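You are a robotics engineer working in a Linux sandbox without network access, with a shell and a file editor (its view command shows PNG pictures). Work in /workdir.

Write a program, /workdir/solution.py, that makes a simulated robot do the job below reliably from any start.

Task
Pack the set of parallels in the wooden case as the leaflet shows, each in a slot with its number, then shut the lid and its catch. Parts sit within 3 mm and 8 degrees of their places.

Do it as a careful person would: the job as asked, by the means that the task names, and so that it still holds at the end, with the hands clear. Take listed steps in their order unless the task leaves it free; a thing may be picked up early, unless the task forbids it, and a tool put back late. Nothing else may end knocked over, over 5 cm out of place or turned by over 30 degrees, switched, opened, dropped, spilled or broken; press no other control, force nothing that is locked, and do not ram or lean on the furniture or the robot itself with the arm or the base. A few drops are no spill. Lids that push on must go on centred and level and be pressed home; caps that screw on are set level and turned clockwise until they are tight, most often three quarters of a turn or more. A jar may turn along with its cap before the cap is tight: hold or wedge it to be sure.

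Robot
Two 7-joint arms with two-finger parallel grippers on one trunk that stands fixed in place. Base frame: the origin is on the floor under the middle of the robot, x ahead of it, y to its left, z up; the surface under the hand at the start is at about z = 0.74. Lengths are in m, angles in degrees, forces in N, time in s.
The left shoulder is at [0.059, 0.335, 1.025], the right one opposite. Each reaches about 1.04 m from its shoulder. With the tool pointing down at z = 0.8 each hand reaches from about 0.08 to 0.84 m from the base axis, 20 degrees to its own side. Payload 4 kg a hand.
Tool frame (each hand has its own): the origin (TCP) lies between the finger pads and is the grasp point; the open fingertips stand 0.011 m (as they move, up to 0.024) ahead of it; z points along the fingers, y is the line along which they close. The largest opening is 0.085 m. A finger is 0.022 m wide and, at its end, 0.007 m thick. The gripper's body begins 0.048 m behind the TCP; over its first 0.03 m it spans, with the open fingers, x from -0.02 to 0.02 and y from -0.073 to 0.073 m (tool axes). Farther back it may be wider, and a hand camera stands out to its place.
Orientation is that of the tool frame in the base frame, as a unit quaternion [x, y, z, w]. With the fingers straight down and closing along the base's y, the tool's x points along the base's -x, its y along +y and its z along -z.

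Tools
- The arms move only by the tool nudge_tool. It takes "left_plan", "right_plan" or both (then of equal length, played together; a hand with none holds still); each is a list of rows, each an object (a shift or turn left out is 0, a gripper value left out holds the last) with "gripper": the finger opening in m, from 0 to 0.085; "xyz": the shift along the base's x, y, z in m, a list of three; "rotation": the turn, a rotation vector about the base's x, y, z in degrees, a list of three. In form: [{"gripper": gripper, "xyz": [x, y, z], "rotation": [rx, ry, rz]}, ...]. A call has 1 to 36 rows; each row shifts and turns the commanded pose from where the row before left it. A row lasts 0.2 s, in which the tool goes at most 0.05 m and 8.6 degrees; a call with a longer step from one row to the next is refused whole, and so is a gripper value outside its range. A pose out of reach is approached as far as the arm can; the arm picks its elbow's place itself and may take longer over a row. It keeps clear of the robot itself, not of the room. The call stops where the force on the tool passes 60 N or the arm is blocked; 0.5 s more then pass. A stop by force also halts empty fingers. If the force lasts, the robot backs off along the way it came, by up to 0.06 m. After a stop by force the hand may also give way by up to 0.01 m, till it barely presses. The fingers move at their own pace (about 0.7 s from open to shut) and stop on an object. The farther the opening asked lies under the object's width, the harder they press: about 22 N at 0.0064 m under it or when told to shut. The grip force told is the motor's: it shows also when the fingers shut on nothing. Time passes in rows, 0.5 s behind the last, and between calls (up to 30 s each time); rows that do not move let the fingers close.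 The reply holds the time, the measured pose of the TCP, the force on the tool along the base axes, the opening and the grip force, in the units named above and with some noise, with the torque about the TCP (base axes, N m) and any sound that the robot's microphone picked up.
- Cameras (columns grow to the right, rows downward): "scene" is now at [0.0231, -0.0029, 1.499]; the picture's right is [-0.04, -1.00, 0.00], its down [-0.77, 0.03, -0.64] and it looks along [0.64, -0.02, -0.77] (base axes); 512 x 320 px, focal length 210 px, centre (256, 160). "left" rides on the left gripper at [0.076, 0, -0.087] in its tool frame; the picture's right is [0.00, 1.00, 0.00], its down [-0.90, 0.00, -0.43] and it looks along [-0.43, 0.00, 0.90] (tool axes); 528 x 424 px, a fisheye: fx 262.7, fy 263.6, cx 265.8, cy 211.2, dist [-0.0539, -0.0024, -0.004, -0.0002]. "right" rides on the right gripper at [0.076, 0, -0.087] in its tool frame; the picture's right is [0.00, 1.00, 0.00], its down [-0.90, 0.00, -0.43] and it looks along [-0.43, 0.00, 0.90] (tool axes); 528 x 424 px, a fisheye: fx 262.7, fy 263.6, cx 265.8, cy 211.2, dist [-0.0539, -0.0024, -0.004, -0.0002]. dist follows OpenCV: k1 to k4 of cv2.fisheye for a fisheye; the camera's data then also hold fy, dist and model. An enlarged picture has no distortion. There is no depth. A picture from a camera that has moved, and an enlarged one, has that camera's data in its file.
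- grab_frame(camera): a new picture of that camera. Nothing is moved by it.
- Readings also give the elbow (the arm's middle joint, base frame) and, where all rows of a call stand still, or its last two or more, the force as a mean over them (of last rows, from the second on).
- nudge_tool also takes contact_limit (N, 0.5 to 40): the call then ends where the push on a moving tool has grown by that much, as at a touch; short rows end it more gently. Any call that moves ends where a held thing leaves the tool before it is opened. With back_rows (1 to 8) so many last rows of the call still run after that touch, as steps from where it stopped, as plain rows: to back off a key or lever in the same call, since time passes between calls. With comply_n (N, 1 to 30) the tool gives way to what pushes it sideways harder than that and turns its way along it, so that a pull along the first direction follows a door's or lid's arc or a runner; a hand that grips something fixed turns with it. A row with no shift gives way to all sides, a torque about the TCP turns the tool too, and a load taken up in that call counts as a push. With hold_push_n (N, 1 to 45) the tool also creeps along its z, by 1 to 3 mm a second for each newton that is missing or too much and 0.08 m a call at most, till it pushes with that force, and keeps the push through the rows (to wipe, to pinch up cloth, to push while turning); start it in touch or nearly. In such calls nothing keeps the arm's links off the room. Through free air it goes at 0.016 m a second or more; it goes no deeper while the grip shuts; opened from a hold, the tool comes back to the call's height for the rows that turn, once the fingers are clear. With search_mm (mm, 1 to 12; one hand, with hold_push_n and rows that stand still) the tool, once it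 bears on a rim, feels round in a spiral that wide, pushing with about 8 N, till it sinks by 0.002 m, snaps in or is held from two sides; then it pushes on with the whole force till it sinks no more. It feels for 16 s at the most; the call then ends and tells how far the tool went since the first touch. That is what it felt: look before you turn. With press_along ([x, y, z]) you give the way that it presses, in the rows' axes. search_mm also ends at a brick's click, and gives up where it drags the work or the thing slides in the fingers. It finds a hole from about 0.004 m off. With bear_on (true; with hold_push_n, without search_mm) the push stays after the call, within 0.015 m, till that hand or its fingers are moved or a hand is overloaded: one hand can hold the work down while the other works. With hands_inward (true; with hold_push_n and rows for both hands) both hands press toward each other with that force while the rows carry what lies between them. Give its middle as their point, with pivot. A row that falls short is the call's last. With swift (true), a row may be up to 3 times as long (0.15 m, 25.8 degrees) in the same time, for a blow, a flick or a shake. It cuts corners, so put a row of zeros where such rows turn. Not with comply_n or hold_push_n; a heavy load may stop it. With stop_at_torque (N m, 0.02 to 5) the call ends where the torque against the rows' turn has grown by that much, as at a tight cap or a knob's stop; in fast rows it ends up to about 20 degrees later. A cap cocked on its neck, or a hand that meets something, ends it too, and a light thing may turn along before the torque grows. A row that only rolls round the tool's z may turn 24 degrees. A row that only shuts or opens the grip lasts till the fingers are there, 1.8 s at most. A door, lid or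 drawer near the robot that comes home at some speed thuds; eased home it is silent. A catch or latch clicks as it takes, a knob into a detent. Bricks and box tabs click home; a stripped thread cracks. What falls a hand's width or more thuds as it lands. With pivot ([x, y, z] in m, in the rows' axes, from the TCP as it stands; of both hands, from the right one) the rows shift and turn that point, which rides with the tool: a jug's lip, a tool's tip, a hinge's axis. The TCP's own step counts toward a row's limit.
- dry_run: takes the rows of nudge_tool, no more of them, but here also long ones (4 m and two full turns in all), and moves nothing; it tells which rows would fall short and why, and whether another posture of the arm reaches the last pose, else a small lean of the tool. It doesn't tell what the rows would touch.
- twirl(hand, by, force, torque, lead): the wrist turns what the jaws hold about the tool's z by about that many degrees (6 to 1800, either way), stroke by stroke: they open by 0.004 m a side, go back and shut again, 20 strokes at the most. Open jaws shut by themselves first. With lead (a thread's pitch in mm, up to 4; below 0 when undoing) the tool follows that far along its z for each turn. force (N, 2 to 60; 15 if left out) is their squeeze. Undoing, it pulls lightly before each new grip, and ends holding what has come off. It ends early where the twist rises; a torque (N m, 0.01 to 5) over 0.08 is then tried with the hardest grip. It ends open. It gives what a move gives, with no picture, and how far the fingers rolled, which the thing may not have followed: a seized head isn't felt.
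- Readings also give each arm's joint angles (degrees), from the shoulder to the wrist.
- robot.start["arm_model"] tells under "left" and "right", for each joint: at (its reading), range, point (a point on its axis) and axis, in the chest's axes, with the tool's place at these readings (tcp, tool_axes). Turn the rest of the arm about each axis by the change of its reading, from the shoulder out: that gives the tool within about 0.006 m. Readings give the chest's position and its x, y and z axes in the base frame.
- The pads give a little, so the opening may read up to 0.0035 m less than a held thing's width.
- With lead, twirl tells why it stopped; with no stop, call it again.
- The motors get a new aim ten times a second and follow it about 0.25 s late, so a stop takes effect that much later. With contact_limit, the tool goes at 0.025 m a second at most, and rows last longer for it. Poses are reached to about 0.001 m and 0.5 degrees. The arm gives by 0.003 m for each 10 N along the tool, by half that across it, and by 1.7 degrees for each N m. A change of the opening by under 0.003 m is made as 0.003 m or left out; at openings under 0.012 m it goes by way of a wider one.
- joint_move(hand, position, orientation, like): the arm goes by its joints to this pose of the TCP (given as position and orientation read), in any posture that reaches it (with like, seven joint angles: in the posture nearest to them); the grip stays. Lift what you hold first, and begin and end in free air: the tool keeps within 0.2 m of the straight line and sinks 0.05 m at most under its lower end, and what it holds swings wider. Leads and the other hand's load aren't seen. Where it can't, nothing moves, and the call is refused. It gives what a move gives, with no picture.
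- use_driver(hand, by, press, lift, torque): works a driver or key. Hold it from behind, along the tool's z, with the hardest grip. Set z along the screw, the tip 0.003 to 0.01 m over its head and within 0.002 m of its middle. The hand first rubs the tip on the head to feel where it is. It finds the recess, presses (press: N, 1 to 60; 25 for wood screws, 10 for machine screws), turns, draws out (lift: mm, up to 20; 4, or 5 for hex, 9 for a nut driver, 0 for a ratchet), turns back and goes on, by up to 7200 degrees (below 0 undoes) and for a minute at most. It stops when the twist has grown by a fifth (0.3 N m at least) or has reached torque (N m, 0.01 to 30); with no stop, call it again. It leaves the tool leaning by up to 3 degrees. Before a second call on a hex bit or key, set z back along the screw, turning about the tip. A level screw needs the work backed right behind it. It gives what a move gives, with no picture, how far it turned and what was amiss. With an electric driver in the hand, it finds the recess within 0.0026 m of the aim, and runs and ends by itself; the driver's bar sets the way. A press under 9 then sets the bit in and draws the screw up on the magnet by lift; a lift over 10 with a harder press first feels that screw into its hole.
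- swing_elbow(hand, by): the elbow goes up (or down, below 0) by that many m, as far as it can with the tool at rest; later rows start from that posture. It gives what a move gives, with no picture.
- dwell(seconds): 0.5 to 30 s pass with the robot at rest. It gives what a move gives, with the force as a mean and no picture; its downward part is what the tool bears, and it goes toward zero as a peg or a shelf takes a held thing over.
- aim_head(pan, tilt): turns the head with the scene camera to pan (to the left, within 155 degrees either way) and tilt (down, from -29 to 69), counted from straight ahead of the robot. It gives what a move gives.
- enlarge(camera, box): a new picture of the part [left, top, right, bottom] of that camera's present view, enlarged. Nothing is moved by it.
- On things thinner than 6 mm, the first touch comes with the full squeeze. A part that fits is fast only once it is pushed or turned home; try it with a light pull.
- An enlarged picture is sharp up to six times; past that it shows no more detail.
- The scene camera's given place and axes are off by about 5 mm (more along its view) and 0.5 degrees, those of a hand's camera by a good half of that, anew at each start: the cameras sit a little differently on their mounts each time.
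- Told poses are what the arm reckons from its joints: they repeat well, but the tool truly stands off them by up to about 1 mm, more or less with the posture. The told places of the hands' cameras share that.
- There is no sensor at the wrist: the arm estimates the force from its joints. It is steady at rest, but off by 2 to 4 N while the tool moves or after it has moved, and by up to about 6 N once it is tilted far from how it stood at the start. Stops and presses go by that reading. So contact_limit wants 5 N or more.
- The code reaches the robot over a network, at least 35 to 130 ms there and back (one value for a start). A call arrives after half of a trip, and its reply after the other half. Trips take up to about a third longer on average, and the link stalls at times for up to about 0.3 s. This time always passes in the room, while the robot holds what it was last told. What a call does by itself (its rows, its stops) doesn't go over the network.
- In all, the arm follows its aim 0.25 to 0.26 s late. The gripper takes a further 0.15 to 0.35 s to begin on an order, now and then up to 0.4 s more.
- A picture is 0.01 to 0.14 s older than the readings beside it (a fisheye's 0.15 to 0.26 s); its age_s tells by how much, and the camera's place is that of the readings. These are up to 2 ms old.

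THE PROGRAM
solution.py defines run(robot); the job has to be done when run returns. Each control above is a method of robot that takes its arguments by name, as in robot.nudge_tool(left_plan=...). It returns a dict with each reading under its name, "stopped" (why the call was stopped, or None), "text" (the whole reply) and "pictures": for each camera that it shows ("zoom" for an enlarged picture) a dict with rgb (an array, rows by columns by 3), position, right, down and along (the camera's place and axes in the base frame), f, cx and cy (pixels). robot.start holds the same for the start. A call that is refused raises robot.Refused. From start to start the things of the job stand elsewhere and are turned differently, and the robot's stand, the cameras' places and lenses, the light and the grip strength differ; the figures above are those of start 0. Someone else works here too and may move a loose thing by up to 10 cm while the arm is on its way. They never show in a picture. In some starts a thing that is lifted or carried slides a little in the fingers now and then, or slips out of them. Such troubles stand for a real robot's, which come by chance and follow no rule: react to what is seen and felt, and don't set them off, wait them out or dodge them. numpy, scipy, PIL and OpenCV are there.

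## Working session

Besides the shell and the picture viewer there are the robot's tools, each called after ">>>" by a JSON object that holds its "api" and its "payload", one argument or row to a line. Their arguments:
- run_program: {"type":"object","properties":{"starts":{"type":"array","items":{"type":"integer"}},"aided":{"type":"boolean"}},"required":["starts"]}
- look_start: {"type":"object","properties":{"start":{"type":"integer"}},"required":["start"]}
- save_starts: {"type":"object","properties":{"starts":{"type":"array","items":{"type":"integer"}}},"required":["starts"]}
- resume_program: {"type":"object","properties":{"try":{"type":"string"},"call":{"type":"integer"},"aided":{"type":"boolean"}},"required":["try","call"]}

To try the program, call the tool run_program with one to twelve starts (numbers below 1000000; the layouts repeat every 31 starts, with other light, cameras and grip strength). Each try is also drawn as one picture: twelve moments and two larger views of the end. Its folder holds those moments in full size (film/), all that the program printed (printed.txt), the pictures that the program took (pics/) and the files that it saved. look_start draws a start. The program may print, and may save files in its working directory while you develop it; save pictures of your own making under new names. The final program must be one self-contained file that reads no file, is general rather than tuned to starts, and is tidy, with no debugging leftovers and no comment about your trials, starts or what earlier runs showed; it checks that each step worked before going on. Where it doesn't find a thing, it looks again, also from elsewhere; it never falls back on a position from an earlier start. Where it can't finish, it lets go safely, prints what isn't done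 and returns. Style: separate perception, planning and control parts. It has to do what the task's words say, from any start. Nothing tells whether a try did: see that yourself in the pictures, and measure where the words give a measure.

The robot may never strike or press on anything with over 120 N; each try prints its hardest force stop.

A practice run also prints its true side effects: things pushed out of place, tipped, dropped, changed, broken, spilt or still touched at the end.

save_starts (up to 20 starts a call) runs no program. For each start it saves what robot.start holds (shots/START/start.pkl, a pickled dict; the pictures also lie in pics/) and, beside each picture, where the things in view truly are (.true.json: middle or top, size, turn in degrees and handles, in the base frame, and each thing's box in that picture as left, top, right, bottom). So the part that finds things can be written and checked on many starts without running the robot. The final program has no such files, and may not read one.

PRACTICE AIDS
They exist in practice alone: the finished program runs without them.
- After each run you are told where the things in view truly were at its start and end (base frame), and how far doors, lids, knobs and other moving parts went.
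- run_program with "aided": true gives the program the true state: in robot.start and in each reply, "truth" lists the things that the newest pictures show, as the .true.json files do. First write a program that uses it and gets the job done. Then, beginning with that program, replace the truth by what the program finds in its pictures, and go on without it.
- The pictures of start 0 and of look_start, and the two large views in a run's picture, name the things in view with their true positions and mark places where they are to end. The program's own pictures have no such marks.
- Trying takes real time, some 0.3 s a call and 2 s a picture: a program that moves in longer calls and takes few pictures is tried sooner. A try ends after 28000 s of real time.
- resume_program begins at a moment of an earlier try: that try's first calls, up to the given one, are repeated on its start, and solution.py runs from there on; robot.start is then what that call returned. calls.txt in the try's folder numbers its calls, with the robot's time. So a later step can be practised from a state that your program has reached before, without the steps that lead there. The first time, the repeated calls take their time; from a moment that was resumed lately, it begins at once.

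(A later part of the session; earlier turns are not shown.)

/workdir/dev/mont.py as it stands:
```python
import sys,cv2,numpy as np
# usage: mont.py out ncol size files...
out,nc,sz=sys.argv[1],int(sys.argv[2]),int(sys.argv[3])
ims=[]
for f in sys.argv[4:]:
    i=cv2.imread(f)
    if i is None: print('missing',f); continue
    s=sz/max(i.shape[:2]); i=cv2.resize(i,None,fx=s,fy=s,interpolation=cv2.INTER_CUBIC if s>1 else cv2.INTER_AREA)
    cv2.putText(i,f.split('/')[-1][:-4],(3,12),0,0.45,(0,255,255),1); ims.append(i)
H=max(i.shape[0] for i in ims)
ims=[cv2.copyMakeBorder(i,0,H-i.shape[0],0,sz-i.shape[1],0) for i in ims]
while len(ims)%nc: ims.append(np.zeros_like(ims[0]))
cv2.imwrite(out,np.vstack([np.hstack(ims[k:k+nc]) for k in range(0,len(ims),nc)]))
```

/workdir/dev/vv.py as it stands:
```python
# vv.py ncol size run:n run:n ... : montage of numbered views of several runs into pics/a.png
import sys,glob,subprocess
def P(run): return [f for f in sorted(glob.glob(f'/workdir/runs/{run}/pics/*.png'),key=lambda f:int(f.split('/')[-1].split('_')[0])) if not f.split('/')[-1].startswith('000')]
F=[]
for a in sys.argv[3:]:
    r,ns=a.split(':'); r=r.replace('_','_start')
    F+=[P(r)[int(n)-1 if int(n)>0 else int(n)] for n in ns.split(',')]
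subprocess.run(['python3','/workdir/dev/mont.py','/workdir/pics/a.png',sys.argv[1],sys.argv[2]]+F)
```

```bash
cd /workdir; export OMP_NUM_THREADS=1; python3 dev/vv.py 3 520 026_90:1,2,3,14,15,16; grep -i -A25 "true\|truth" runs/026_start90/printed.txt | head -5
```

```text
(no output)
```

View /workdir/pics/a.png

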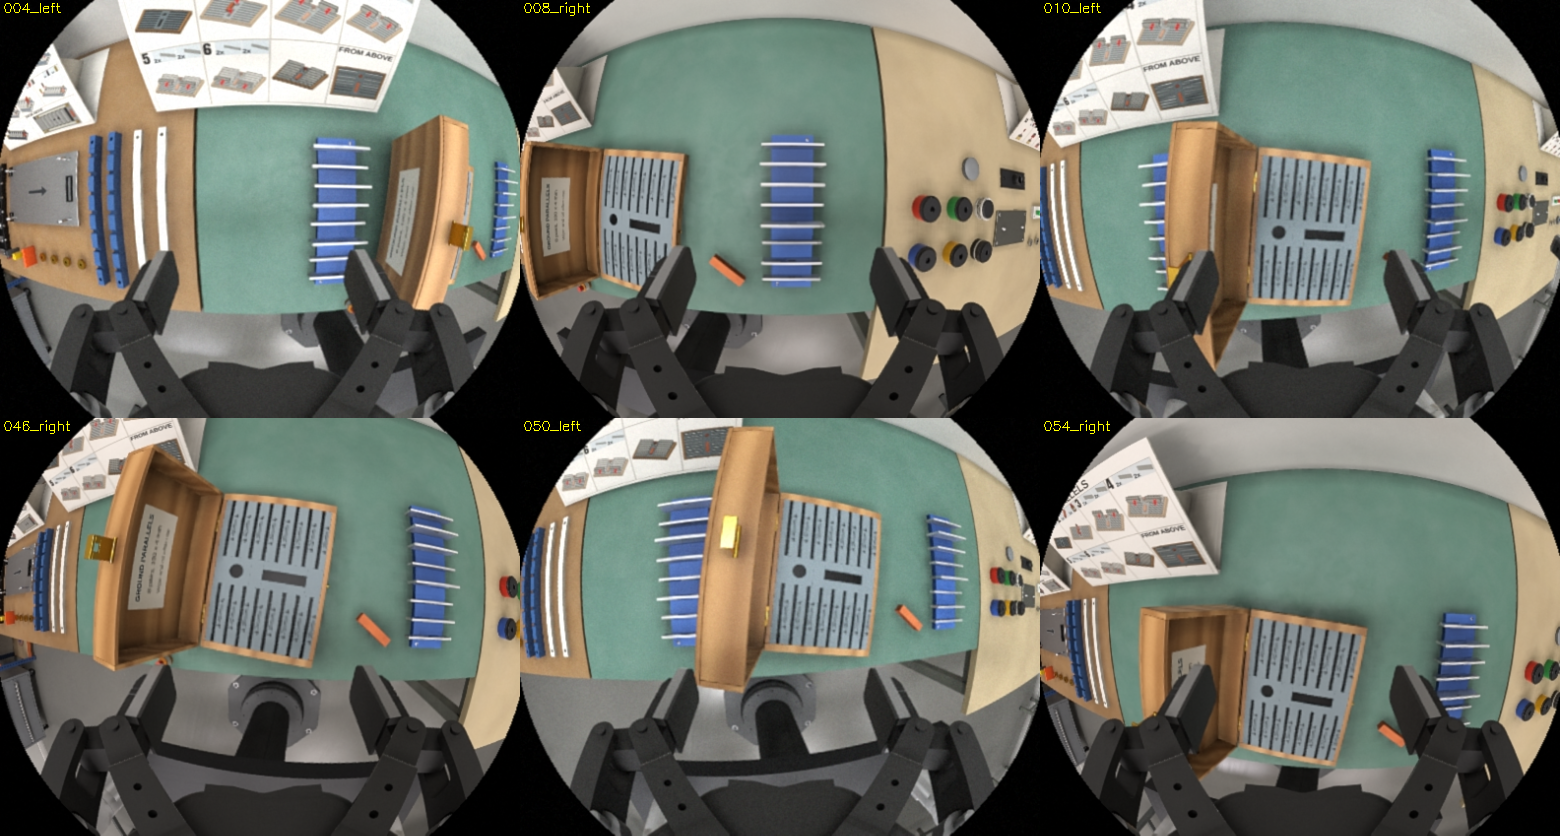

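```bash
cd /workdir; export OMP_NUM_THREADS=1; python3 dev/vv.py 3 520 026_90:17,18,19,20,21,4; ls shots | tr '\n' ' '; cat dev/sim.py | head -50; cat dev/layouts.py
```

```text
0 1 10 11 12 13 14 15 16 17 18 19 2 20 21 22 23 24 25 26 27 28 29 3 30 31 32 33 4 5 6 62 7 8 9 # offline planning on the known layouts
exec(open('/workdir/dev/lib.py').read())
sys.path.insert(0,'/workdir/dev'); from layouts import layout
import time
REACHES=[Reach([0.059,0.335,1.025]),Reach([0.059,-0.335,1.025])]
def bench_of(s):
    cx,cy,yaw,x0,yl,_=layout(s)
    case=Frame.level(cx,cy,INSERT_Z,yaw*DEG)@Frame(np.array([0,0.003,0]))
    top=Box.spanning(Frame(np.zeros(3)),[x0-0.09,yl-0.70,0],[x0+0.51,yl+0.26,2])
    racks=[Frame.level(x0+0.112,y,TABLE_Z+0.015) for y in (yl,yl-0.54)]
    b=Bench(top,racks,[leaflet_box([x0+0.295,yl-0.085],[0,yl+0.26])],case)
    for y,order in ((yl,(26,18,38,22,34,46,30,42)),(yl-0.54,(22,30,18,42,26,38,46,34))):
        for k,size in enumerate(order): b.parts.append(Part(PARALLELS[size],Frame.level(x0+0.032*k,y,RACK_FLOOR_Z+size*MM,np.pi/2)))
    return b
import json,glob,numpy as np
def layout(s):
    case=None; P={}
    for f in glob.glob(f'/workdir/shots/{s}/pics/*.true.json'):
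        for t in json.load(open(f))['things']:
            if 'case' in t['name']: case=t
            elif 'parallel' in t['name']: P[tuple(t['centre'][:2])]=t
    xs=[k[0] for k in P]; ys=[k[1] for k in P]
    return case['centre'][0],case['centre'][1],case['yaw'],min(xs),max(ys),P
if __name__=='__main__':
    for s in range(31):
        L=layout(s); print(s,L[:5])
```

View /workdir/pics/a.png

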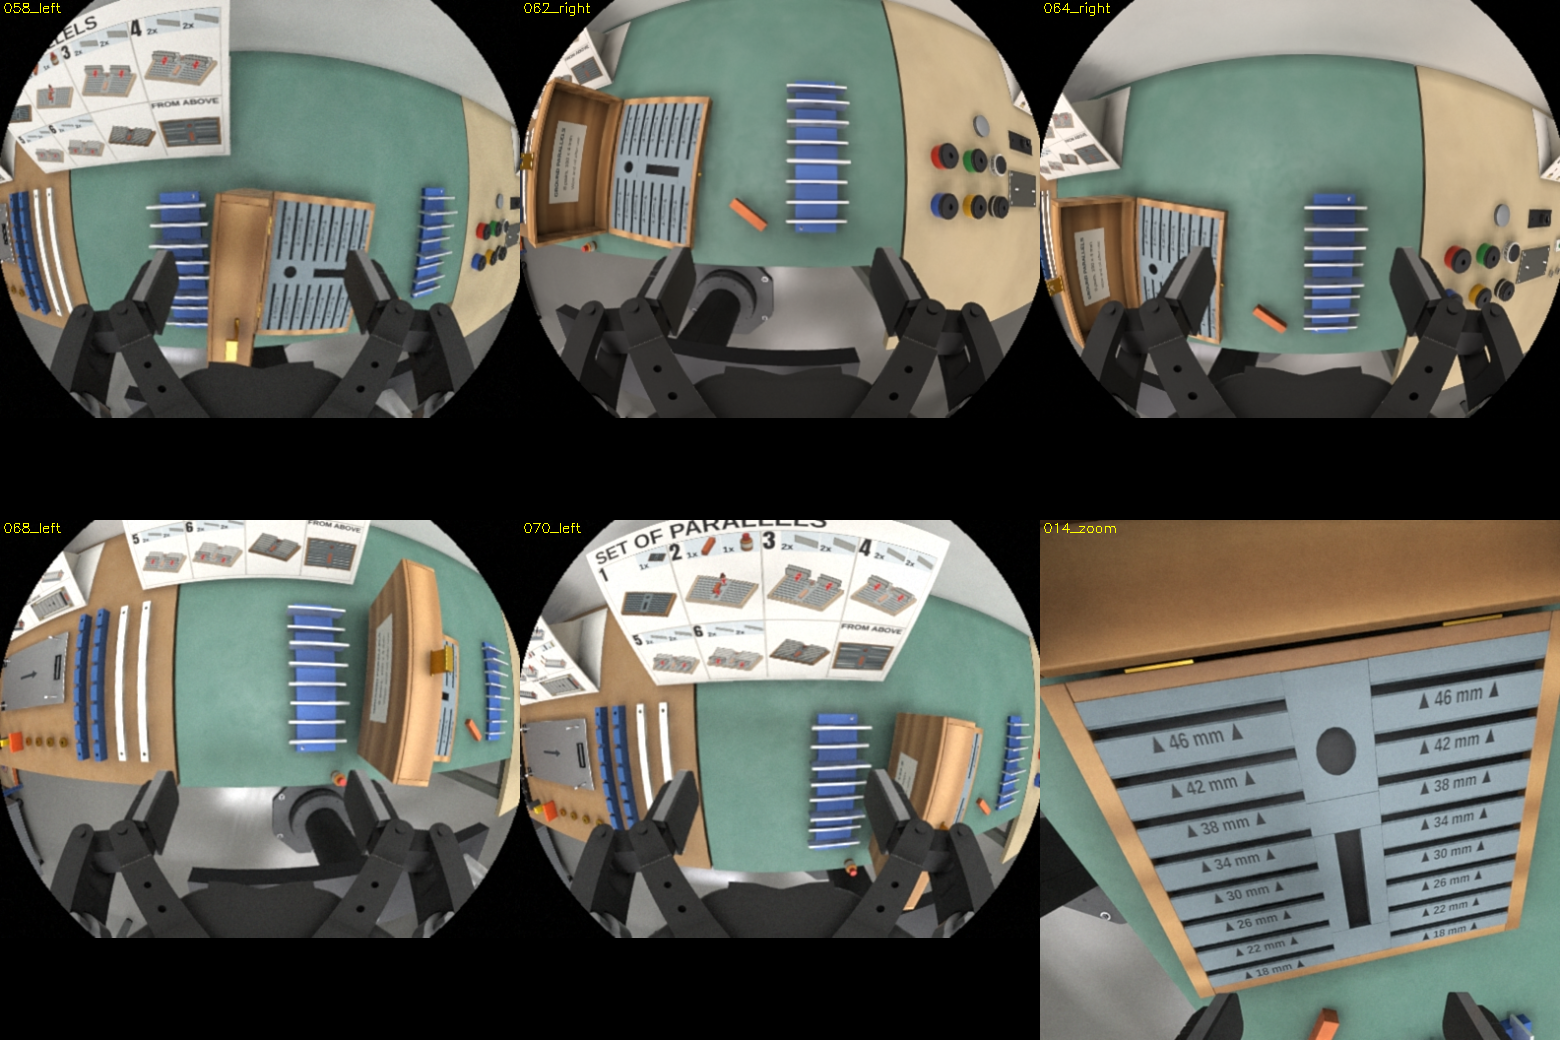

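```bash
cd /workdir; grep "TROUBLE\|!!\|PUSH\|STOPPED\| catch\| lid \| shut" runs/026_*/log.txt | sed 's/runs.026_start//; s/.log.txt:/ /' | cut -c1-200
```

```text
73  149.1 v022 TROUBLE the oilstone is not where it was
73  270.1 v039 TROUBLE the 46 mm parallel is not in its place
73  369.1 v052 TROUBLE the 42 mm parallel slipped out of the fingers
73  369.5 v052 !! left stopped in row 1 (left hand): the held thing left the tool; the commanded pose is now the measured one [] False [  8.   59.8  24.8  53.1 -22.4  71.4 -77. ]
73  369.5 v052 TROUBLE the left arm was stopped on its way
73  832.4 v107 !! right stopped in row 22 (right hand): the held thing left the tool; the commanded pose is now the measured one [] False [ 13.2  65.7   0.3  33.4 -13.   59.9 -18.6]
73  832.4 v107 TROUBLE the 26 mm parallel slipped out of the fingers
73 1123.3 v136   lid [-4.3, -0.6, 0.1, -0.0, -0.8, -0.1] [ 3.5 -5.9  2. ] 0.026
73 1130.3 v137   shut [0.2, 0.7, 0.1, 0.0, 0.0, 0.0] 115 0.9739130434782609
73 1137.0 v137 !! left None ['heard: click'] False [ 15.4  54.1   3.1  70.7 -12.3  55.1 -87.1]
73 1137.0 v137   catch [4.6, 0.1, -0.8, -0.3, 0.5, -0.5] [2.5 7.2 0.1] 1
74  768.3 v089   lid [-2.7, 0.5, 1.4, -0.3, -0.3, -0.2] [-8.8  5.9 -0.4] 0.026
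74  774.2 v090   shut [-1.1, -0.1, 0.4, 0.0, 0.0, 0.2] 116 0.9655172413793104
74  785.4 v090 !! right None ['heard: click'] False [14.5 48.4 -4.6 84.5 -5.2 44.1 68.7]
74  785.4 v090   catch [-4.2, 1.1, -0.8, 0.1, -0.3, 0.2] [-0.1 -6.8  1.7] 1
75  812.3 v089   lid [-1.1, 0.1, 0.9, 0.2, -0.7, -0.2] [-5.4 -5.1  3.9] 0.026
75  818.4 v090   shut [-0.2, 0.9, 0.7, 0.0, 0.0, 0.0] 120 0.9583333333333334
75  825.0 v090 !! left None ['heard: click'] False [ 27.1  60.8  34.   62.9 -41.   66.5 -77. ]
75  825.0 v090   catch [5.2, 0.1, -1.0, -0.2, 0.1, -0.3] [-0.7  6.8  2. ] 1
76  795.1 v095   lid [-2.7, 0.3, -0.4, 0.1, -1.0, -0.3] [ 1.6 -1.4  1.5] 0.0261
76  796.8 v095 !! left None ['heard: thud'] False [ 34.1  64.2  15.7  48.8  -0.6  52.9 -42.5]
76  801.2 v096   shut [-0.5, -0.3, 0.3, 0.0, 0.0, 0.1] 118 0.9576271186440678
76  808.6 v096 !! left None ['heard: click'] False [  8.5  70.9  -6.3  41.1 -27.4  64.  -15.5]
76  808.6 v096   catch [4.2, 0.7, -1.3, -0.3, 0.5, -0.3] [8.7 0.5 1.5] 1
77  805.6 v092   lid [-2.5, 0.2, 1.1, 0.2, -0.5, 0.2] [-4.   1.9  0.2] 0.026
77  811.9 v093   shut [0.3, 0.4, 0.2, 0.0, 0.0, -0.1] 120 0.975
77  819.2 v093 !! left None ['heard: click'] False [  6.5  69.8 -13.3  39.7  -9.   73.9 -10.6]
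77  819.2 v093   catch [4.1, 0.3, -1.7, -0.1, 0.7, 0.2] [ 7.1 -2.8  0.6] 1
79  339.3 v041 !! left stopped in row 3 (left hand): the held thing left the tool; the commanded pose is now the measured one [] False [  9.5  59.6  28.4  54.6 -25.6  70.6 -75.6]
79  339.3 v041 TROUBLE the 42 mm parallel slipped out of the fingers
79  844.8 v097   lid [3.4, 0.1, 1.7, 0.3, 0.6, 0.2] [0.5 6.1 1. ] 0.026
79  854.8 v098   shut [0.6, -0.3, 0.1, 0.0, 0.0, -0.0] 120 0.9833333333333333
79  866.2 v098 !! right None ['heard: click'] False [ 24.7  66.7  15.9  43.7 -26.1  63.2 -73.7]
79  866.2 v098   catch [5.5, -0.1, -0.6, 0.1, 0.5, 0.3] [ 0.6 -3.2 -0.2] 1
81  351.1 v048 TROUBLE the 38 mm parallel is not in its place
81  788.0 v100   lid [-2.8, 0.5, -2.0, 0.1, -1.4, 0.2] [-6.5  1.9  1.5] 0.026
81  794.8 v101   shut [0.7, -0.4, 0.3, 0.0, 0.0, -0.0] 115 0.9652173913043478
81  807.7 v101 !! left None ['heard: click'] False [ 11.5  71.5  -4.9  39.7 -28.2  63.3 -17.5]
81  807.7 v101   catch [4.3, -0.5, -0.4, -0.1, 1.0, 0.1] [ 6.9 -2.5 -2.6] 1
86  299.5 v038 TROUBLE the 42 mm parallel is not in its place
86  385.5 v049 !! right None [] OUT OF REACH [ 29.3  82.3  31.1   1.1 -18.7  86.3 -50. ]
86  386.9 v049 TROUBLE the 42 mm parallel met something over its place
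86  433.9 v054 TROUBLE the 42 mm parallel is not in its place
86  534.7 v067 TROUBLE the 38 mm parallel is not in its place
86 1019.4 v119   lid [-3.0, -0.7, 0.9, 0.1, -0.7, -0.1] [4.8 5.5 2.7] 0.0259
86 1031.7 v120   shut [0.7, 1.4, 0.3, 0.0, 0.0, 0.0] 120 0.9666666666666667
86 1038.2 v120 !! right None ['heard: click'] False [13.9 53.9 -1.6 71.5 -6.1 50.3 57. ]
86 1038.2 v120   catch [-5.4, 0.6, -0.3, 0.0, -0.5, 0.1] [-2.9 -3.8  3.3] 1
87  467.3 v058 TROUBLE the 34 mm parallel is not where it was
87  855.0 v099   lid [-2.0, 0.2, 1.2, 0.0, -0.3, 0.1] [-0.6 -3.9  0. ] 0.026
87  861.0 v100   shut [-0.5, 0.7, 0.2, 0.0, 0.0, 0.1] 114 0.9824561403508771
87  867.6 v100 !! left None ['heard: click'] False [ 22.   58.2  20.1  64.7 -34.2  59.5 -36.2]
87  867.6 v100   catch [4.9, -0.0, -1.2, -0.1, 0.5, -0.4] [ 3.7  1.  -2.2] 1
90  221.7 v037 STOPPED the oil bottle was not found
```

```bash
cd /workdir; for x in "73 255 300" "81 335 380" "86 280 560" "87 455 500"; do set -- $x; echo "== $1"; awk -v a=$2 -v b=$3 '$1>=a && $1<=b' runs/026_start$1/log.txt | grep -v "  guess" | cut -c1-230; done
```

```text
== 73
 256.5 v037   stage True [0.3, -0.6, 0.7, 0.1, 0.2, -0.0] [-0.8  0.2 -1.4]
 257.8 v037   stage True [0.2, 0.9, -0.3, 0.1, 0.1, -0.0] [-1.1  0.3  0.3]
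 260.4 v037   stage True [0.2, 0.2, -0.1, -0.5, 0.1, 0.2] [-1.8 -1.2 -0.2]
 262.4 v037   seat [0.8, 0.1, 0.1, -0.4, 0.0, 0.2] [-1.8 -0.2  1.8]
 268.1 v038   case [1.1, -0.6, -0.0, 0.0, 0.0, 0.2]
 268.1 v038   seated [0.31 0.27 0.37 0.29] [1.6, 0.1, 0.0, -0.0, -0.0, 0.0]
 270.1 v039   case [-0.7, 0.1, 0.0, 0.0, 0.0, -0.1]
 270.1 v039   seated [0.29 0.28 0.27 0.3 ] [1.8, 0.1, 0.1, -0.0, -0.0, 0.0]
 270.1 v039 TROUBLE the 46 mm parallel is not in its place
 282.9 v043 FOUND 46 mm parallel near [ 0.5287 -0.0323] 4 moved []
 292.2 v044 TAKE 46 mm parallel right [0.2, 0.3, -0.3, 0.0, 0.0, -0.0] 0.71 cost 0.88 grip [-4.2, 0.0, 3.6]
 295.8 v044   pinch 0.0041 [-0.8 -1.   1.1]
== 81
 335.0 v046   case [-0.1, 0.1, 0.1, 0.0, 0.0, -0.0]
 335.0 v046   held [(0.57, [-0.7, 0.0, -0.3, -0.0, -0.1, 0.0]), (0.54, [-1.2, 0.0, -1.0, -0.0, -0.0, 0.0]), (0.43, [-1.1, 0.0, -1.0, -0.0, -0.0, 0.0])]
 336.6 v046   stage True [0.6, 0.0, -0.8, 0.1, 0.0, -0.2] [-0.4  2.2 -2.2]
 337.8 v046   stage True [-0.8, -0.5, 0.6, 0.0, -0.1, -0.2] [-0.5  2.1 -2.3]
 340.4 v046   stage True [-0.1, 0.1, -0.3, -0.2, 0.5, 0.2] [-1.8 -0.8 -1.6]
 342.3 v046   seat [0.8, 0.3, -0.3, -0.1, 0.2, 0.2] [-1.8 -0.3  0.5]
 349.2 v047   case [-0.2, 0.5, -0.0, 0.0, 0.0, 0.2]
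 349.2 v047   seated [0.22 0.32 0.31 0.24] [0.2, -0.3, -0.0, 0.0, -0.0, -0.1]
 351.1 v048   case [-0.0, -0.2, -0.0, 0.0, 0.0, -0.0]
 351.1 v048   seated [0.22 0.32 0.25 0.25] [0.2, -0.3, -0.0, 0.0, -0.0, -0.1]
 351.1 v048 TROUBLE the 38 mm parallel is not in its place
 363.8 v052 FOUND 38 mm parallel near [ 0.6178 -0.1049] 4 moved []
 375.4 v053 TAKE 38 mm parallel right [0.0, 0.1, -0.1, -0.0, -0.0, -0.0] 0.67 cost 1.46 grip [0.0, 0.0, 3.9]
 379.1 v053   pinch 0.004 [ 0.  -0.6 -0.1]
== 86
 284.4 v036   case [-0.1, -0.1, 0.1, 0.0, 0.0, -0.0]
 284.4 v036   held [(0.8, [-0.0, 0.0, -0.7, 0.0, -0.0, -0.0]), (0.76, [-0.0, 0.0, -1.1, -0.0, 0.0, 0.0]), (0.65, [0.2, 0.0, -1.7, -0.0, 1.1, 0.0])]
 286.0 v036   stage True [0.2, -0.2, 0.1, -0.1, 0.1, 0.1] [-0.4  2.2 -0.4]
 287.2 v036   stage True [-0.7, -0.1, 0.1, -0.0, -0.0, 0.1] [ 0.1  2.9 -0.9]
 289.8 v036   stage True [-0.6, 0.5, 0.1, 0.1, 0.2, -0.2] [-2.3  3.5 -1.1]
 291.7 v036   seat [0.8, 0.1, -0.6, 0.2, 0.1, -0.2] [-6.7  5.3  9.1]
 297.5 v037   case [-0.1, -0.2, -0.1, 0.0, 0.0, -0.1]
 297.5 v037   seated [0.36 0.23 0.27 0.27] [0.9, -0.9, -0.0, 0.0, 0.0, 0.0]
 299.5 v038   case [0.1, 0.0, 0.0, 0.0, 0.0, -0.0]
 299.5 v038   seated [0.36 0.23 0.27 0.27] [0.9, -0.9, -0.0, 0.0, 0.0, -0.1]
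 299.5 v038 TROUBLE the 42 mm parallel is not in its place
 322.1 v042 FOUND 42 mm parallel near [ 0.7822 -0.0088] 4 moved []
 332.8 v043 TAKE 42 mm parallel right [0.0, 0.2, -0.0, 0.0, 0.0, 0.1] 0.78 cost 2.0 grip [-8.2, 0.0, 2.5]
 336.5 v043   pinch 0.0041 [ 0.5 -0.9  0. ]
 342.7 v044   case [0.6, 0.4, -0.0, 0.0, 0.0, -0.0]
 342.7 v044   held [(0.7, [0.3, 0.2, -0.2, -0.0, -0.0, 0.0]), (0.66, [0.1, 0.2, -0.8, -0.0, 0.0, 0.0]), (0.56, [0.3, 0.2, -1.0, -0.0, 0.8, 0.0])]
 345.6 v045   case [-0.3, 0.1, 0.0, 0.0, 0.0, -0.0]
 345.6 v045   held [(0.7, [0.3, 0.2, -0.3, 0.0, -0.0, 0.0]), (0.67, [0.0, 0.2, -0.8, -0.0, 0.0, -0.0]), (0.56, [0.2, 0.2, -1.3, 0.0, 0.9, 0.0])]
 347.2 v045   stage True [0.1, 0.2, -0.5, 0.0, -0.1, -0.2] [-0.5 -0.8 -2.1]
 348.5 v045   stage True [0.2, 0.4, 0.2, 0.0, -0.1, -0.2] [-0.2 -0.8 -2. ]
 351.1 v045   stage True [-0.3, -0.3, 0.5, -0.1, 0.3, 0.3] [-0.9 -0.1 -1.7]
 352.9 v045   seat [0.7, 0.0, -0.4, 0.2, 0.1, 0.2] [-4.5 -1.1  9.9]
 360.0 v046   case [-0.0, -0.1, 0.1, 0.0, 0.0, 0.1]
 360.0 v046   seated [0.64 0.27 0.5  0.5 ] [0.8, 0.2, -0.1, -0.0, -0.0, -0.0]
 365.6 v047 TAKE 42 mm parallel right [0.3, 0.2, -0.1, -0.0, -0.0, -0.1] 0.73 cost 1.96 grip [-8.2, 0.0, 2.5]
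 369.6 v047   pinch 0.0041 [-0.3  1.1  1.2]
 377.5 v048   case [0.6, 0.4, -0.1, 0.0, 0.0, -0.1]
 377.5 v048   held [(0.72, [-0.1, 0.2, -0.0, 0.0, -0.0, -0.0]), (0.68, [-0.3, 0.2, -0.8, -0.0, 0.1, 0.0]), (0.58, [-0.1, 0.2, -1.1, -0.0, 1.3, -0.0])]
 380.4 v049   case [-0.1, -0.2, -0.0, 0.0, 0.0, -0.0]
 380.4 v049   held [(0.78, [-0.3, 0.2, -0.1, 0.0, -0.0, 0.0]), (0.73, [-0.3, 0.2, -0.8, 0.0, 0.0, 0.0]), (0.63, [0.0, 0.2, -1.2, 0.0, 1.2, 0.0])]
 382.0 v049   stage True [-0.6, -0.4, -0.2, -0.1, -0.3, -0.1] [-0.7  0.6 -2.3]
 383.3 v049   stage True [-0.5, -0.8, -0.1, 0.2, 0.2, -0.1] [-1.   0.3 -2.1]
 385.5 v049 !! right None [] OUT OF REACH [ 29.3  82.3  31.1   1.1 -18.7  86.3 -50. ]
 385.5 v049   stage False [1.9, -0.3, 4.2, 0.1, 3.9, 0.3] [-0.6  0.6 -2.7]
 386.9 v049 TROUBLE the 42 mm parallel met something over its place
 404.2 v050 TAKE 42 mm parallel left [-1.0, 0.3, -0.1, 0.0, -0.0, 0.0] 0.73 cost 1.82 grip [-8.2, 0.0, 2.5]
 407.9 v050   pinch 0.0041 [-0.2  2.2  0.2]
 409.6 v050   elbow left 0.030465859016999053
 415.6 v051   case [-0.4, -0.0, 0.1, 0.0, 0.0, -0.0]
 415.6 v051   held [(0.73, [-0.0, 0.1, -0.5, -0.0, -0.0, -0.0]), (0.7, [-0.2, 0.1, -0.8, -0.0, 0.0, -0.0]), (0.59, [0.0, 0.1, -1.4, -0.0, 1.1, -0.0])]
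 418.4 v052   case [-0.1, -0.2, 0.0, 0.0, 0.0, 0.1]
 418.4 v052   held [(0.8, [-0.4, 0.0, -0.6, 0.0, -0.0, 0.0]), (0.76, [-0.3, 0.0, -1.0, -0.0, 0.0, -0.0]), (0.65, [-0.1, 0.0, -1.6, 0.0, 1.0, 0.0])]
 420.0 v052   stage True [0.6, 0.2, -0.3, 0.4, 0.2, -0.1] [-0.8  3.5 -1.5]
 421.3 v052   stage True [-0.2, -0.7, 0.4, -0.3, -0.1, 0.4] [ 1.1  3.1 -1.5]
 423.9 v052   stage True [-0.6, 0.2, 0.5, 0.2, 0.1, -0.1] [ 0.   2.6 -1. ]
 425.7 v052   seat [0.5, 0.1, -0.3, 0.2, -0.0, -0.1] [-5.5  5.8 10.6]
 432.1 v053   case [-0.3, -0.2, -0.0, 0.0, 0.0, -0.0]
 432.1 v053   seated [0.37 0.22 0.28 0.29] [0.9, -0.8, -0.0, 0.0, -0.0, -0.0]
 433.9 v054   case [0.0, 0.1, 0.0, 0.0, 0.0, -0.0]
 433.9 v054   seated [0.37 0.22 0.28 0.27] [0.9, -0.8, -0.0, 0.0, 0.0, -0.0]
 433.9 v054 TROUBLE the 42 mm parallel is not in its place
 456.5 v058 FOUND 42 mm parallel near [ 0.7823 -0.0084] 4 moved []
 474.1 v059 TAKE 42 mm parallel left [-0.3, -0.0, 0.0, 0.0, 0.0, 0.1] 0.78 cost 2.0 grip [-8.2, 0.0, 2.5]
 477.7 v059   pinch 0.0041 [1.  2.9 1.2]
 481.8 v060   case [0.1, -0.3, 0.0, 0.0, 0.0, 0.0]
 481.8 v060   held [(0.73, [0.2, 0.1, 0.4, -0.0, 0.0, 0.0]), (0.47, [1.1, -0.1, -4.8, -0.0, -0.0, 0.0]), (0.58, [0.5, 0.1, 0.5, -0.0, 0.7, 0.0])]
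 484.7 v061   case [0.2, 0.2, 0.0, 0.0, 0.0, 0.0]
 484.7 v061   held [(0.79, [0.1, 0.1, 0.2, 0.0, 0.0, -0.0]), (0.65, [0.2, 0.0, -0.8, 0.0, 0.5, -0.0]), (0.65, [0.5, 0.1, 0.2, 0.0, 0.6, -0.0])]
 486.2 v061   stage True [-0.5, 0.0, -0.2, -0.2, -0.1, -0.1] [ 0.3  0.9 -0.8]
 487.4 v061   stage True [0.3, -0.3, -0.3, 0.3, -0.4, 0.5] [-0.5  2.6 -0.5]
 490.2 v061   stage True [-0.5, 0.5, 0.7, -0.0, 0.1, -0.1] [-2.7  1.9 -0.3]
 492.0 v061   seat [0.5, 0.5, -0.6, 0.0, -0.2, -0.1] [-9.6  8.3  9.8]
 498.6 v062   case [-0.3, -0.2, -0.1, 0.0, 0.0, 0.0]
 498.6 v062   seated [0.68 0.29 0.39 0.42] [0.8, 0.3, -0.0, -0.0, -0.0, 0.0]
 504.5 v063 TAKE 38 mm parallel left [0.9, -0.1, -0.3, -0.0, -0.0, -0.1] 0.71 cost 1.6 grip [-8.2, 0.0, 2.5]
 508.1 v063   pinch 0.0041 [0.1 3.8 1. ]
 516.2 v064   case [0.3, 0.1, 0.0, 0.0, 0.0, -0.0]
 516.2 v064   held [(0.75, [-0.0, 0.2, -0.5, 0.0, -0.0, -0.1]), (0.71, [-0.2, 0.2, -0.8, 0.0, 0.0, -0.1]), (0.6, [0.2, 0.2, -1.0, 0.0, 0.8, -0.1])]
 519.0 v065   case [-0.2, -0.0, 0.1, 0.0, 0.0, -0.1]
 519.0 v065   held [(0.71, [0.0, 0.0, -0.3, 0.0, -0.0, -0.0]), (0.67, [-0.0, 0.0, -0.8, 0.0, 0.0, -0.0]), (0.56, [0.1, 0.0, -1.5, 0.0, 1.0, -0.0])]
 520.6 v065   stage True [0.7, 0.2, -0.6, -0.1, 0.2, -0.0] [-1.3  2.7 -1.2]
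 521.8 v065   stage True [0.2, -0.8, 0.5, -0.2, 0.1, -0.0] [-0.6  1.9 -1.6]
 524.5 v065   stage True [-1.1, 0.2, 0.2, 0.1, -0.2, 0.1] [-0.4  1.5 -1.8]
 526.5 v065   seat [0.9, -0.1, -0.1, 0.1, -0.3, 0.1] [-4.1  3.8 11. ]
 532.8 v066   case [0.2, -0.1, -0.1, 0.0, 0.0, 0.1]
 532.8 v066   seated [0.29 0.3  0.29 0.3 ] [0.2, -0.5, -0.1, -0.0, -0.0, -0.0]
 534.7 v067   case [0.0, 0.1, 0.0, 0.0, 0.0, -0.0]
 534.7 v067   seated [0.29 0.29 0.28 0.3 ] [0.2, -0.5, 0.0, -0.0, -0.0, 0.0]
 534.7 v067 TROUBLE the 38 mm parallel is not in its place
 557.1 v071 FOUND 38 mm parallel near [ 0.7742 -0.0291] 4 moved []
== 87
 460.2 v057   case [0.4, 0.3, 0.0, 0.0, 0.0, -0.0]
 460.2 v057   seated [0.69 0.34 0.4  0.4 ] [-0.8, 0.3, -0.1, 0.0, -0.0, 0.0]
 467.3 v058 TAKE 34 mm parallel right [-2.5, -3.2, -0.0, -0.0, -0.0, -0.4] 0.23 cost 1.21 grip [0.0, 0.0, 3.9]
 467.3 v058 TROUBLE the 34 mm parallel is not where it was
 482.6 v062 FOUND 34 mm parallel near [ 0.7101 -0.2464] 4 moved []
 492.2 v063 TAKE 34 mm parallel right [0.1, -0.2, -0.1, 0.0, 0.0, -0.1] 0.62 cost 1.34 grip [0.0, 0.0, 11.9]
 496.0 v063   pinch 0.004 [1.5 0.8 0.8]
```

```bash
cd /workdir; for x in "73 280 284" "81 360 365" "86 320 323" "86 455 457" "86 556 575" "87 480 484"; do set -- $x; echo "== $1"; awk -v a=$2 -v b=$3 '$1>=a && $1<=b' runs/026_start$1/log.txt | grep "guess\|TAKE" | head -2| cut -c1-230; done; cat dev/ed.py dev/names.py; python3 -c "import pyflakes" ; python3 -c "import pycodestyle"
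```

```text
== 73
 282.9 v043   guess 46 mm parallel 0.48 0.43 [ 0.529 -0.031  0.783] [0.   0.09 1.  ] 1.0 True
 282.9 v043   guess 46 mm parallel 0.43 0.44 [ 0.529 -0.032  0.782] [-0.   -0.11  0.99] 1.0 True
== 81
 363.8 v052   guess 38 mm parallel 0.48 0.41 [ 0.619 -0.104  0.779] [0.   0.12 0.99] 0.99 True
 363.8 v052   guess 38 mm parallel 0.36 0.41 [ 0.619 -0.104  0.778] [-0.   -0.11  0.99] 1.0 True
== 86
 322.1 v042   guess 42 mm parallel 0.5 0.43 [ 0.783 -0.011  0.781] [0.   0.12 0.99] 1.0 True
 322.1 v042   guess 42 mm parallel 0.4 0.43 [ 0.783 -0.011  0.78 ] [-0.   -0.12  0.99] 1.0 True
== 86
 456.5 v058   guess 42 mm parallel 0.51 0.42 [ 0.783 -0.01   0.781] [0.   0.13 0.99] 1.0 True
 456.5 v058   guess 42 mm parallel 0.5 0.42 [ 0.782 -0.01   0.781] [0.   0.12 0.99] 1.0 True
== 86
 557.1 v071   guess 38 mm parallel 0.5 -0.17 [ 0.774 -0.031  0.779] [-0. -0.  1.] 0.72 False
 557.1 v071   guess 38 mm parallel 0.39 -0.17 [ 0.774 -0.031  0.779] [-0.  0.  1.] 0.69 False
== 87
 482.6 v062   guess 34 mm parallel 0.46 0.37 [ 0.707 -0.246  0.764] [-0.   -0.21  0.98] 0.94 True
 482.6 v062   guess 34 mm parallel 0.36 0.37 [ 0.707 -0.246  0.764] [-0.    0.22  0.98] 0.94 True
def sub(p,old,new,n=1):
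    p='/workdir/src/'+p; s=open(p).read(); assert s.count(old)>=1,(p,old); open(p,'w').write(s.replace(old,new,n))
def cut(p,start,end,new):
    p='/workdir/src/'+p; s=open(p).read(); a=s.index(start); b=s.index(end,a) if end else len(s); open(p,'w').write(s[:a]+new+s[b:])
import ast,builtins,re,sys
src=open('/workdir/solution.py').read(); t=ast.parse(src)
d=set(dir(builtins)); used=[]
for n in ast.walk(t):
    if isinstance(n,ast.Name): (used.append(n) if isinstance(n.ctx,ast.Load) else d.add(n.id))
    elif isinstance(n,(ast.FunctionDef,ast.ClassDef)): d.add(n.name)
    elif isinstance(n,ast.arg): d.add(n.arg)
    elif isinstance(n,ast.alias): d.add((n.asname or n.name).split('.')[0])
    elif isinstance(n,ast.ExceptHandler) and n.name: d.add(n.name)
for n in used:
    if n.id not in d: print('UNDEFINED',n.id,n.lineno)
defs={n.name for n in ast.walk(t) if isinstance(n,(ast.FunctionDef,ast.ClassDef))}
attrs={n.attr for n in ast.walk(t) if isinstance(n,ast.Attribute) and isinstance(n.ctx,ast.Store)}|{n.target.id for n in ast.walk(t) if isinstance(n,ast.AnnAssign)}|d
for n in ast.walk(t):
    if isinstance(n,ast.Attribute) and isinstance(n.value,ast.Name) and n.value.id in('self','arm','bench','move','grip','part','kind') and n.attr not in defs|attrs: print('ATTR?',n.value.id,n.attr,n.lineno)
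if len(sys.argv)>1:
    for name in sorted(defs|{x for x in d if x.isupper()}):
        if len(re.findall(r'\b'+name+r'\b',src))<2: print('unused',name)Traceback (most recent call last):
  File "<string>", line 1, in <module>
    import pyflakes
ModuleNotFoundError: No module named 'pyflakes'
Traceback (most recent call last):
  File "<string>", line 1, in <module>
    import pycodestyle
ModuleNotFoundError: No module named 'pycodestyle'
```

```bash
cd /workdir; awk '$1>=556 && $1<=680' runs/026_start86/log.txt | cut -c1-200 | grep -v "stage\| held"; cat dev/chk.py | head -30
```

```text
 557.1 v071   guess 38 mm parallel 0.5 -0.17 [ 0.774 -0.031  0.779] [-0. -0.  1.] 0.72 False
 557.1 v071   guess 38 mm parallel 0.39 -0.17 [ 0.774 -0.031  0.779] [-0.  0.  1.] 0.69 False
 557.1 v071   guess 38 mm parallel 0.37 0.38 [ 0.775 -0.03   0.778] [ 0.   -0.16  0.99] 1.0 True
 557.1 v071   guess 38 mm parallel 0.34 -0.16 [ 0.774 -0.031  0.779] [-0.  0.  1.] 0.75 False
 557.1 v071   guess 38 mm parallel 0.33 0.25 [ 0.771 -0.039  0.781] [-0.   -0.34  0.94] 0.98 True
 557.1 v071   guess 38 mm parallel 0.28 0.34 [ 0.771 -0.04   0.784] [ 0.02  0.32 -0.95] 0.86 True
 557.1 v071 FOUND 38 mm parallel near [ 0.7742 -0.0291] 4 moved []
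 568.2 v072 TAKE 38 mm parallel right [0.1, -0.1, 0.1, 0.0, -0.0, -0.3] 0.65 cost 1.75 grip [-4.2, 0.0, 3.6]
 571.8 v072   pinch 0.0041 [-2.  -0.4  1.6]
 577.1 v073   case [0.2, 0.5, -0.1, 0.0, 0.0, -0.0]
 580.0 v074   case [0.0, -0.2, -0.0, 0.0, 0.0, -0.0]
 587.3 v074   seat [0.8, 0.4, -0.8, 0.1, -0.1, -0.0] [-5.5 -0.7  6.7]
 591.9 v074   elbow right 0.030183989779763776
 595.5 v075   case [0.1, -0.0, 0.2, 0.0, 0.0, 0.0]
 595.5 v075   seated [0.65 0.42 0.43 0.53] [0.7, 0.2, -0.1, -0.0, -0.0, -0.1]
 601.1 v076 TAKE 38 mm parallel right [0.5, 0.2, 0.0, -0.0, 0.0, -0.0] 0.73 cost 1.72 grip [-8.2, 0.0, 2.5]
 604.7 v076   pinch 0.0041 [-1.3  1.   0.9]
 611.9 v077   case [0.2, 0.6, -0.1, 0.0, 0.0, 0.0]
 614.8 v078   case [0.3, 0.1, 0.1, 0.0, 0.0, -0.1]
 622.0 v078   seat [0.4, -0.1, -0.6, 0.3, -0.3, 0.1] [-3.8 -2.2  6.7]
 628.5 v079   case [-0.1, -0.8, -0.1, 0.0, 0.0, 0.0]
 628.5 v079   seated [0.69 0.39 0.43 0.51] [0.6, 0.2, -0.1, -0.0, -0.0, 0.0]
 634.5 v080 TAKE 34 mm parallel right [0.4, 0.4, -0.1, 0.0, -0.0, -0.2] 0.74 cost 1.94 grip [-8.2, 0.0, 10.5]
 638.0 v080   pinch 0.0041 [1.6 1.9 1. ]
 645.1 v081   case [0.2, 0.6, 0.0, 0.0, 0.0, -0.0]
 648.0 v082   case [-0.2, 0.0, -0.0, 0.0, 0.0, 0.1]
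 655.2 v082   seat [0.8, 0.2, -0.3, -0.1, 0.0, -0.2] [-6.  -0.2  8.2]
 661.7 v083   case [-0.3, -0.3, -0.0, 0.0, 0.0, 0.0]
 661.7 v083   seated [0.65 0.35 0.4  0.42] [0.6, 0.1, -0.1, 0.0, 0.0, -0.1]
 669.5 v084 TAKE 34 mm parallel left [0.2, 0.1, -0.1, -0.0, 0.0, -0.0] 0.67 cost 1.18 grip [0.0, 0.0, 3.9]
 673.5 v084   pinch 0.0041 [ 1.7  1.8 -0.4]
# chk.py: stdin lines "name cx cy yaw  x y z  x y z ..." (mm) -> residuals of the plates in the case frame
import sys,numpy as np
from scipy.optimize import least_squares
for l in sys.stdin:
    w=l.split()
    if not w: continue
    v=np.array(w[1:],float); c=v[:3]; P=v[3:].reshape(-1,3); size=np.round((P[:,2]-760)*2)
    def res(x):
        a=np.radians(x[2]); q=(P[:,:2]-x[:2])@np.array([[np.cos(a),-np.sin(a)],[np.sin(a),np.cos(a)]])
        return q-np.c_[np.sign(q[:,0])*73.9,(size-32)/4*22+2.6]
    x=least_squares(lambda x:np.r_[(res(x)[size<36]).ravel(),(x-c)*[1,1,1]],c).x
    r=res(x); o=np.argsort(-size)
    print(w[0],(x-c).round(1),' '.join(f'{size[k]:.0f}:{r[k,0]:.1f},{r[k,1]:.1f}' for k in o if size[k]>36 or np.hypot(*r[k])>1.5))
```

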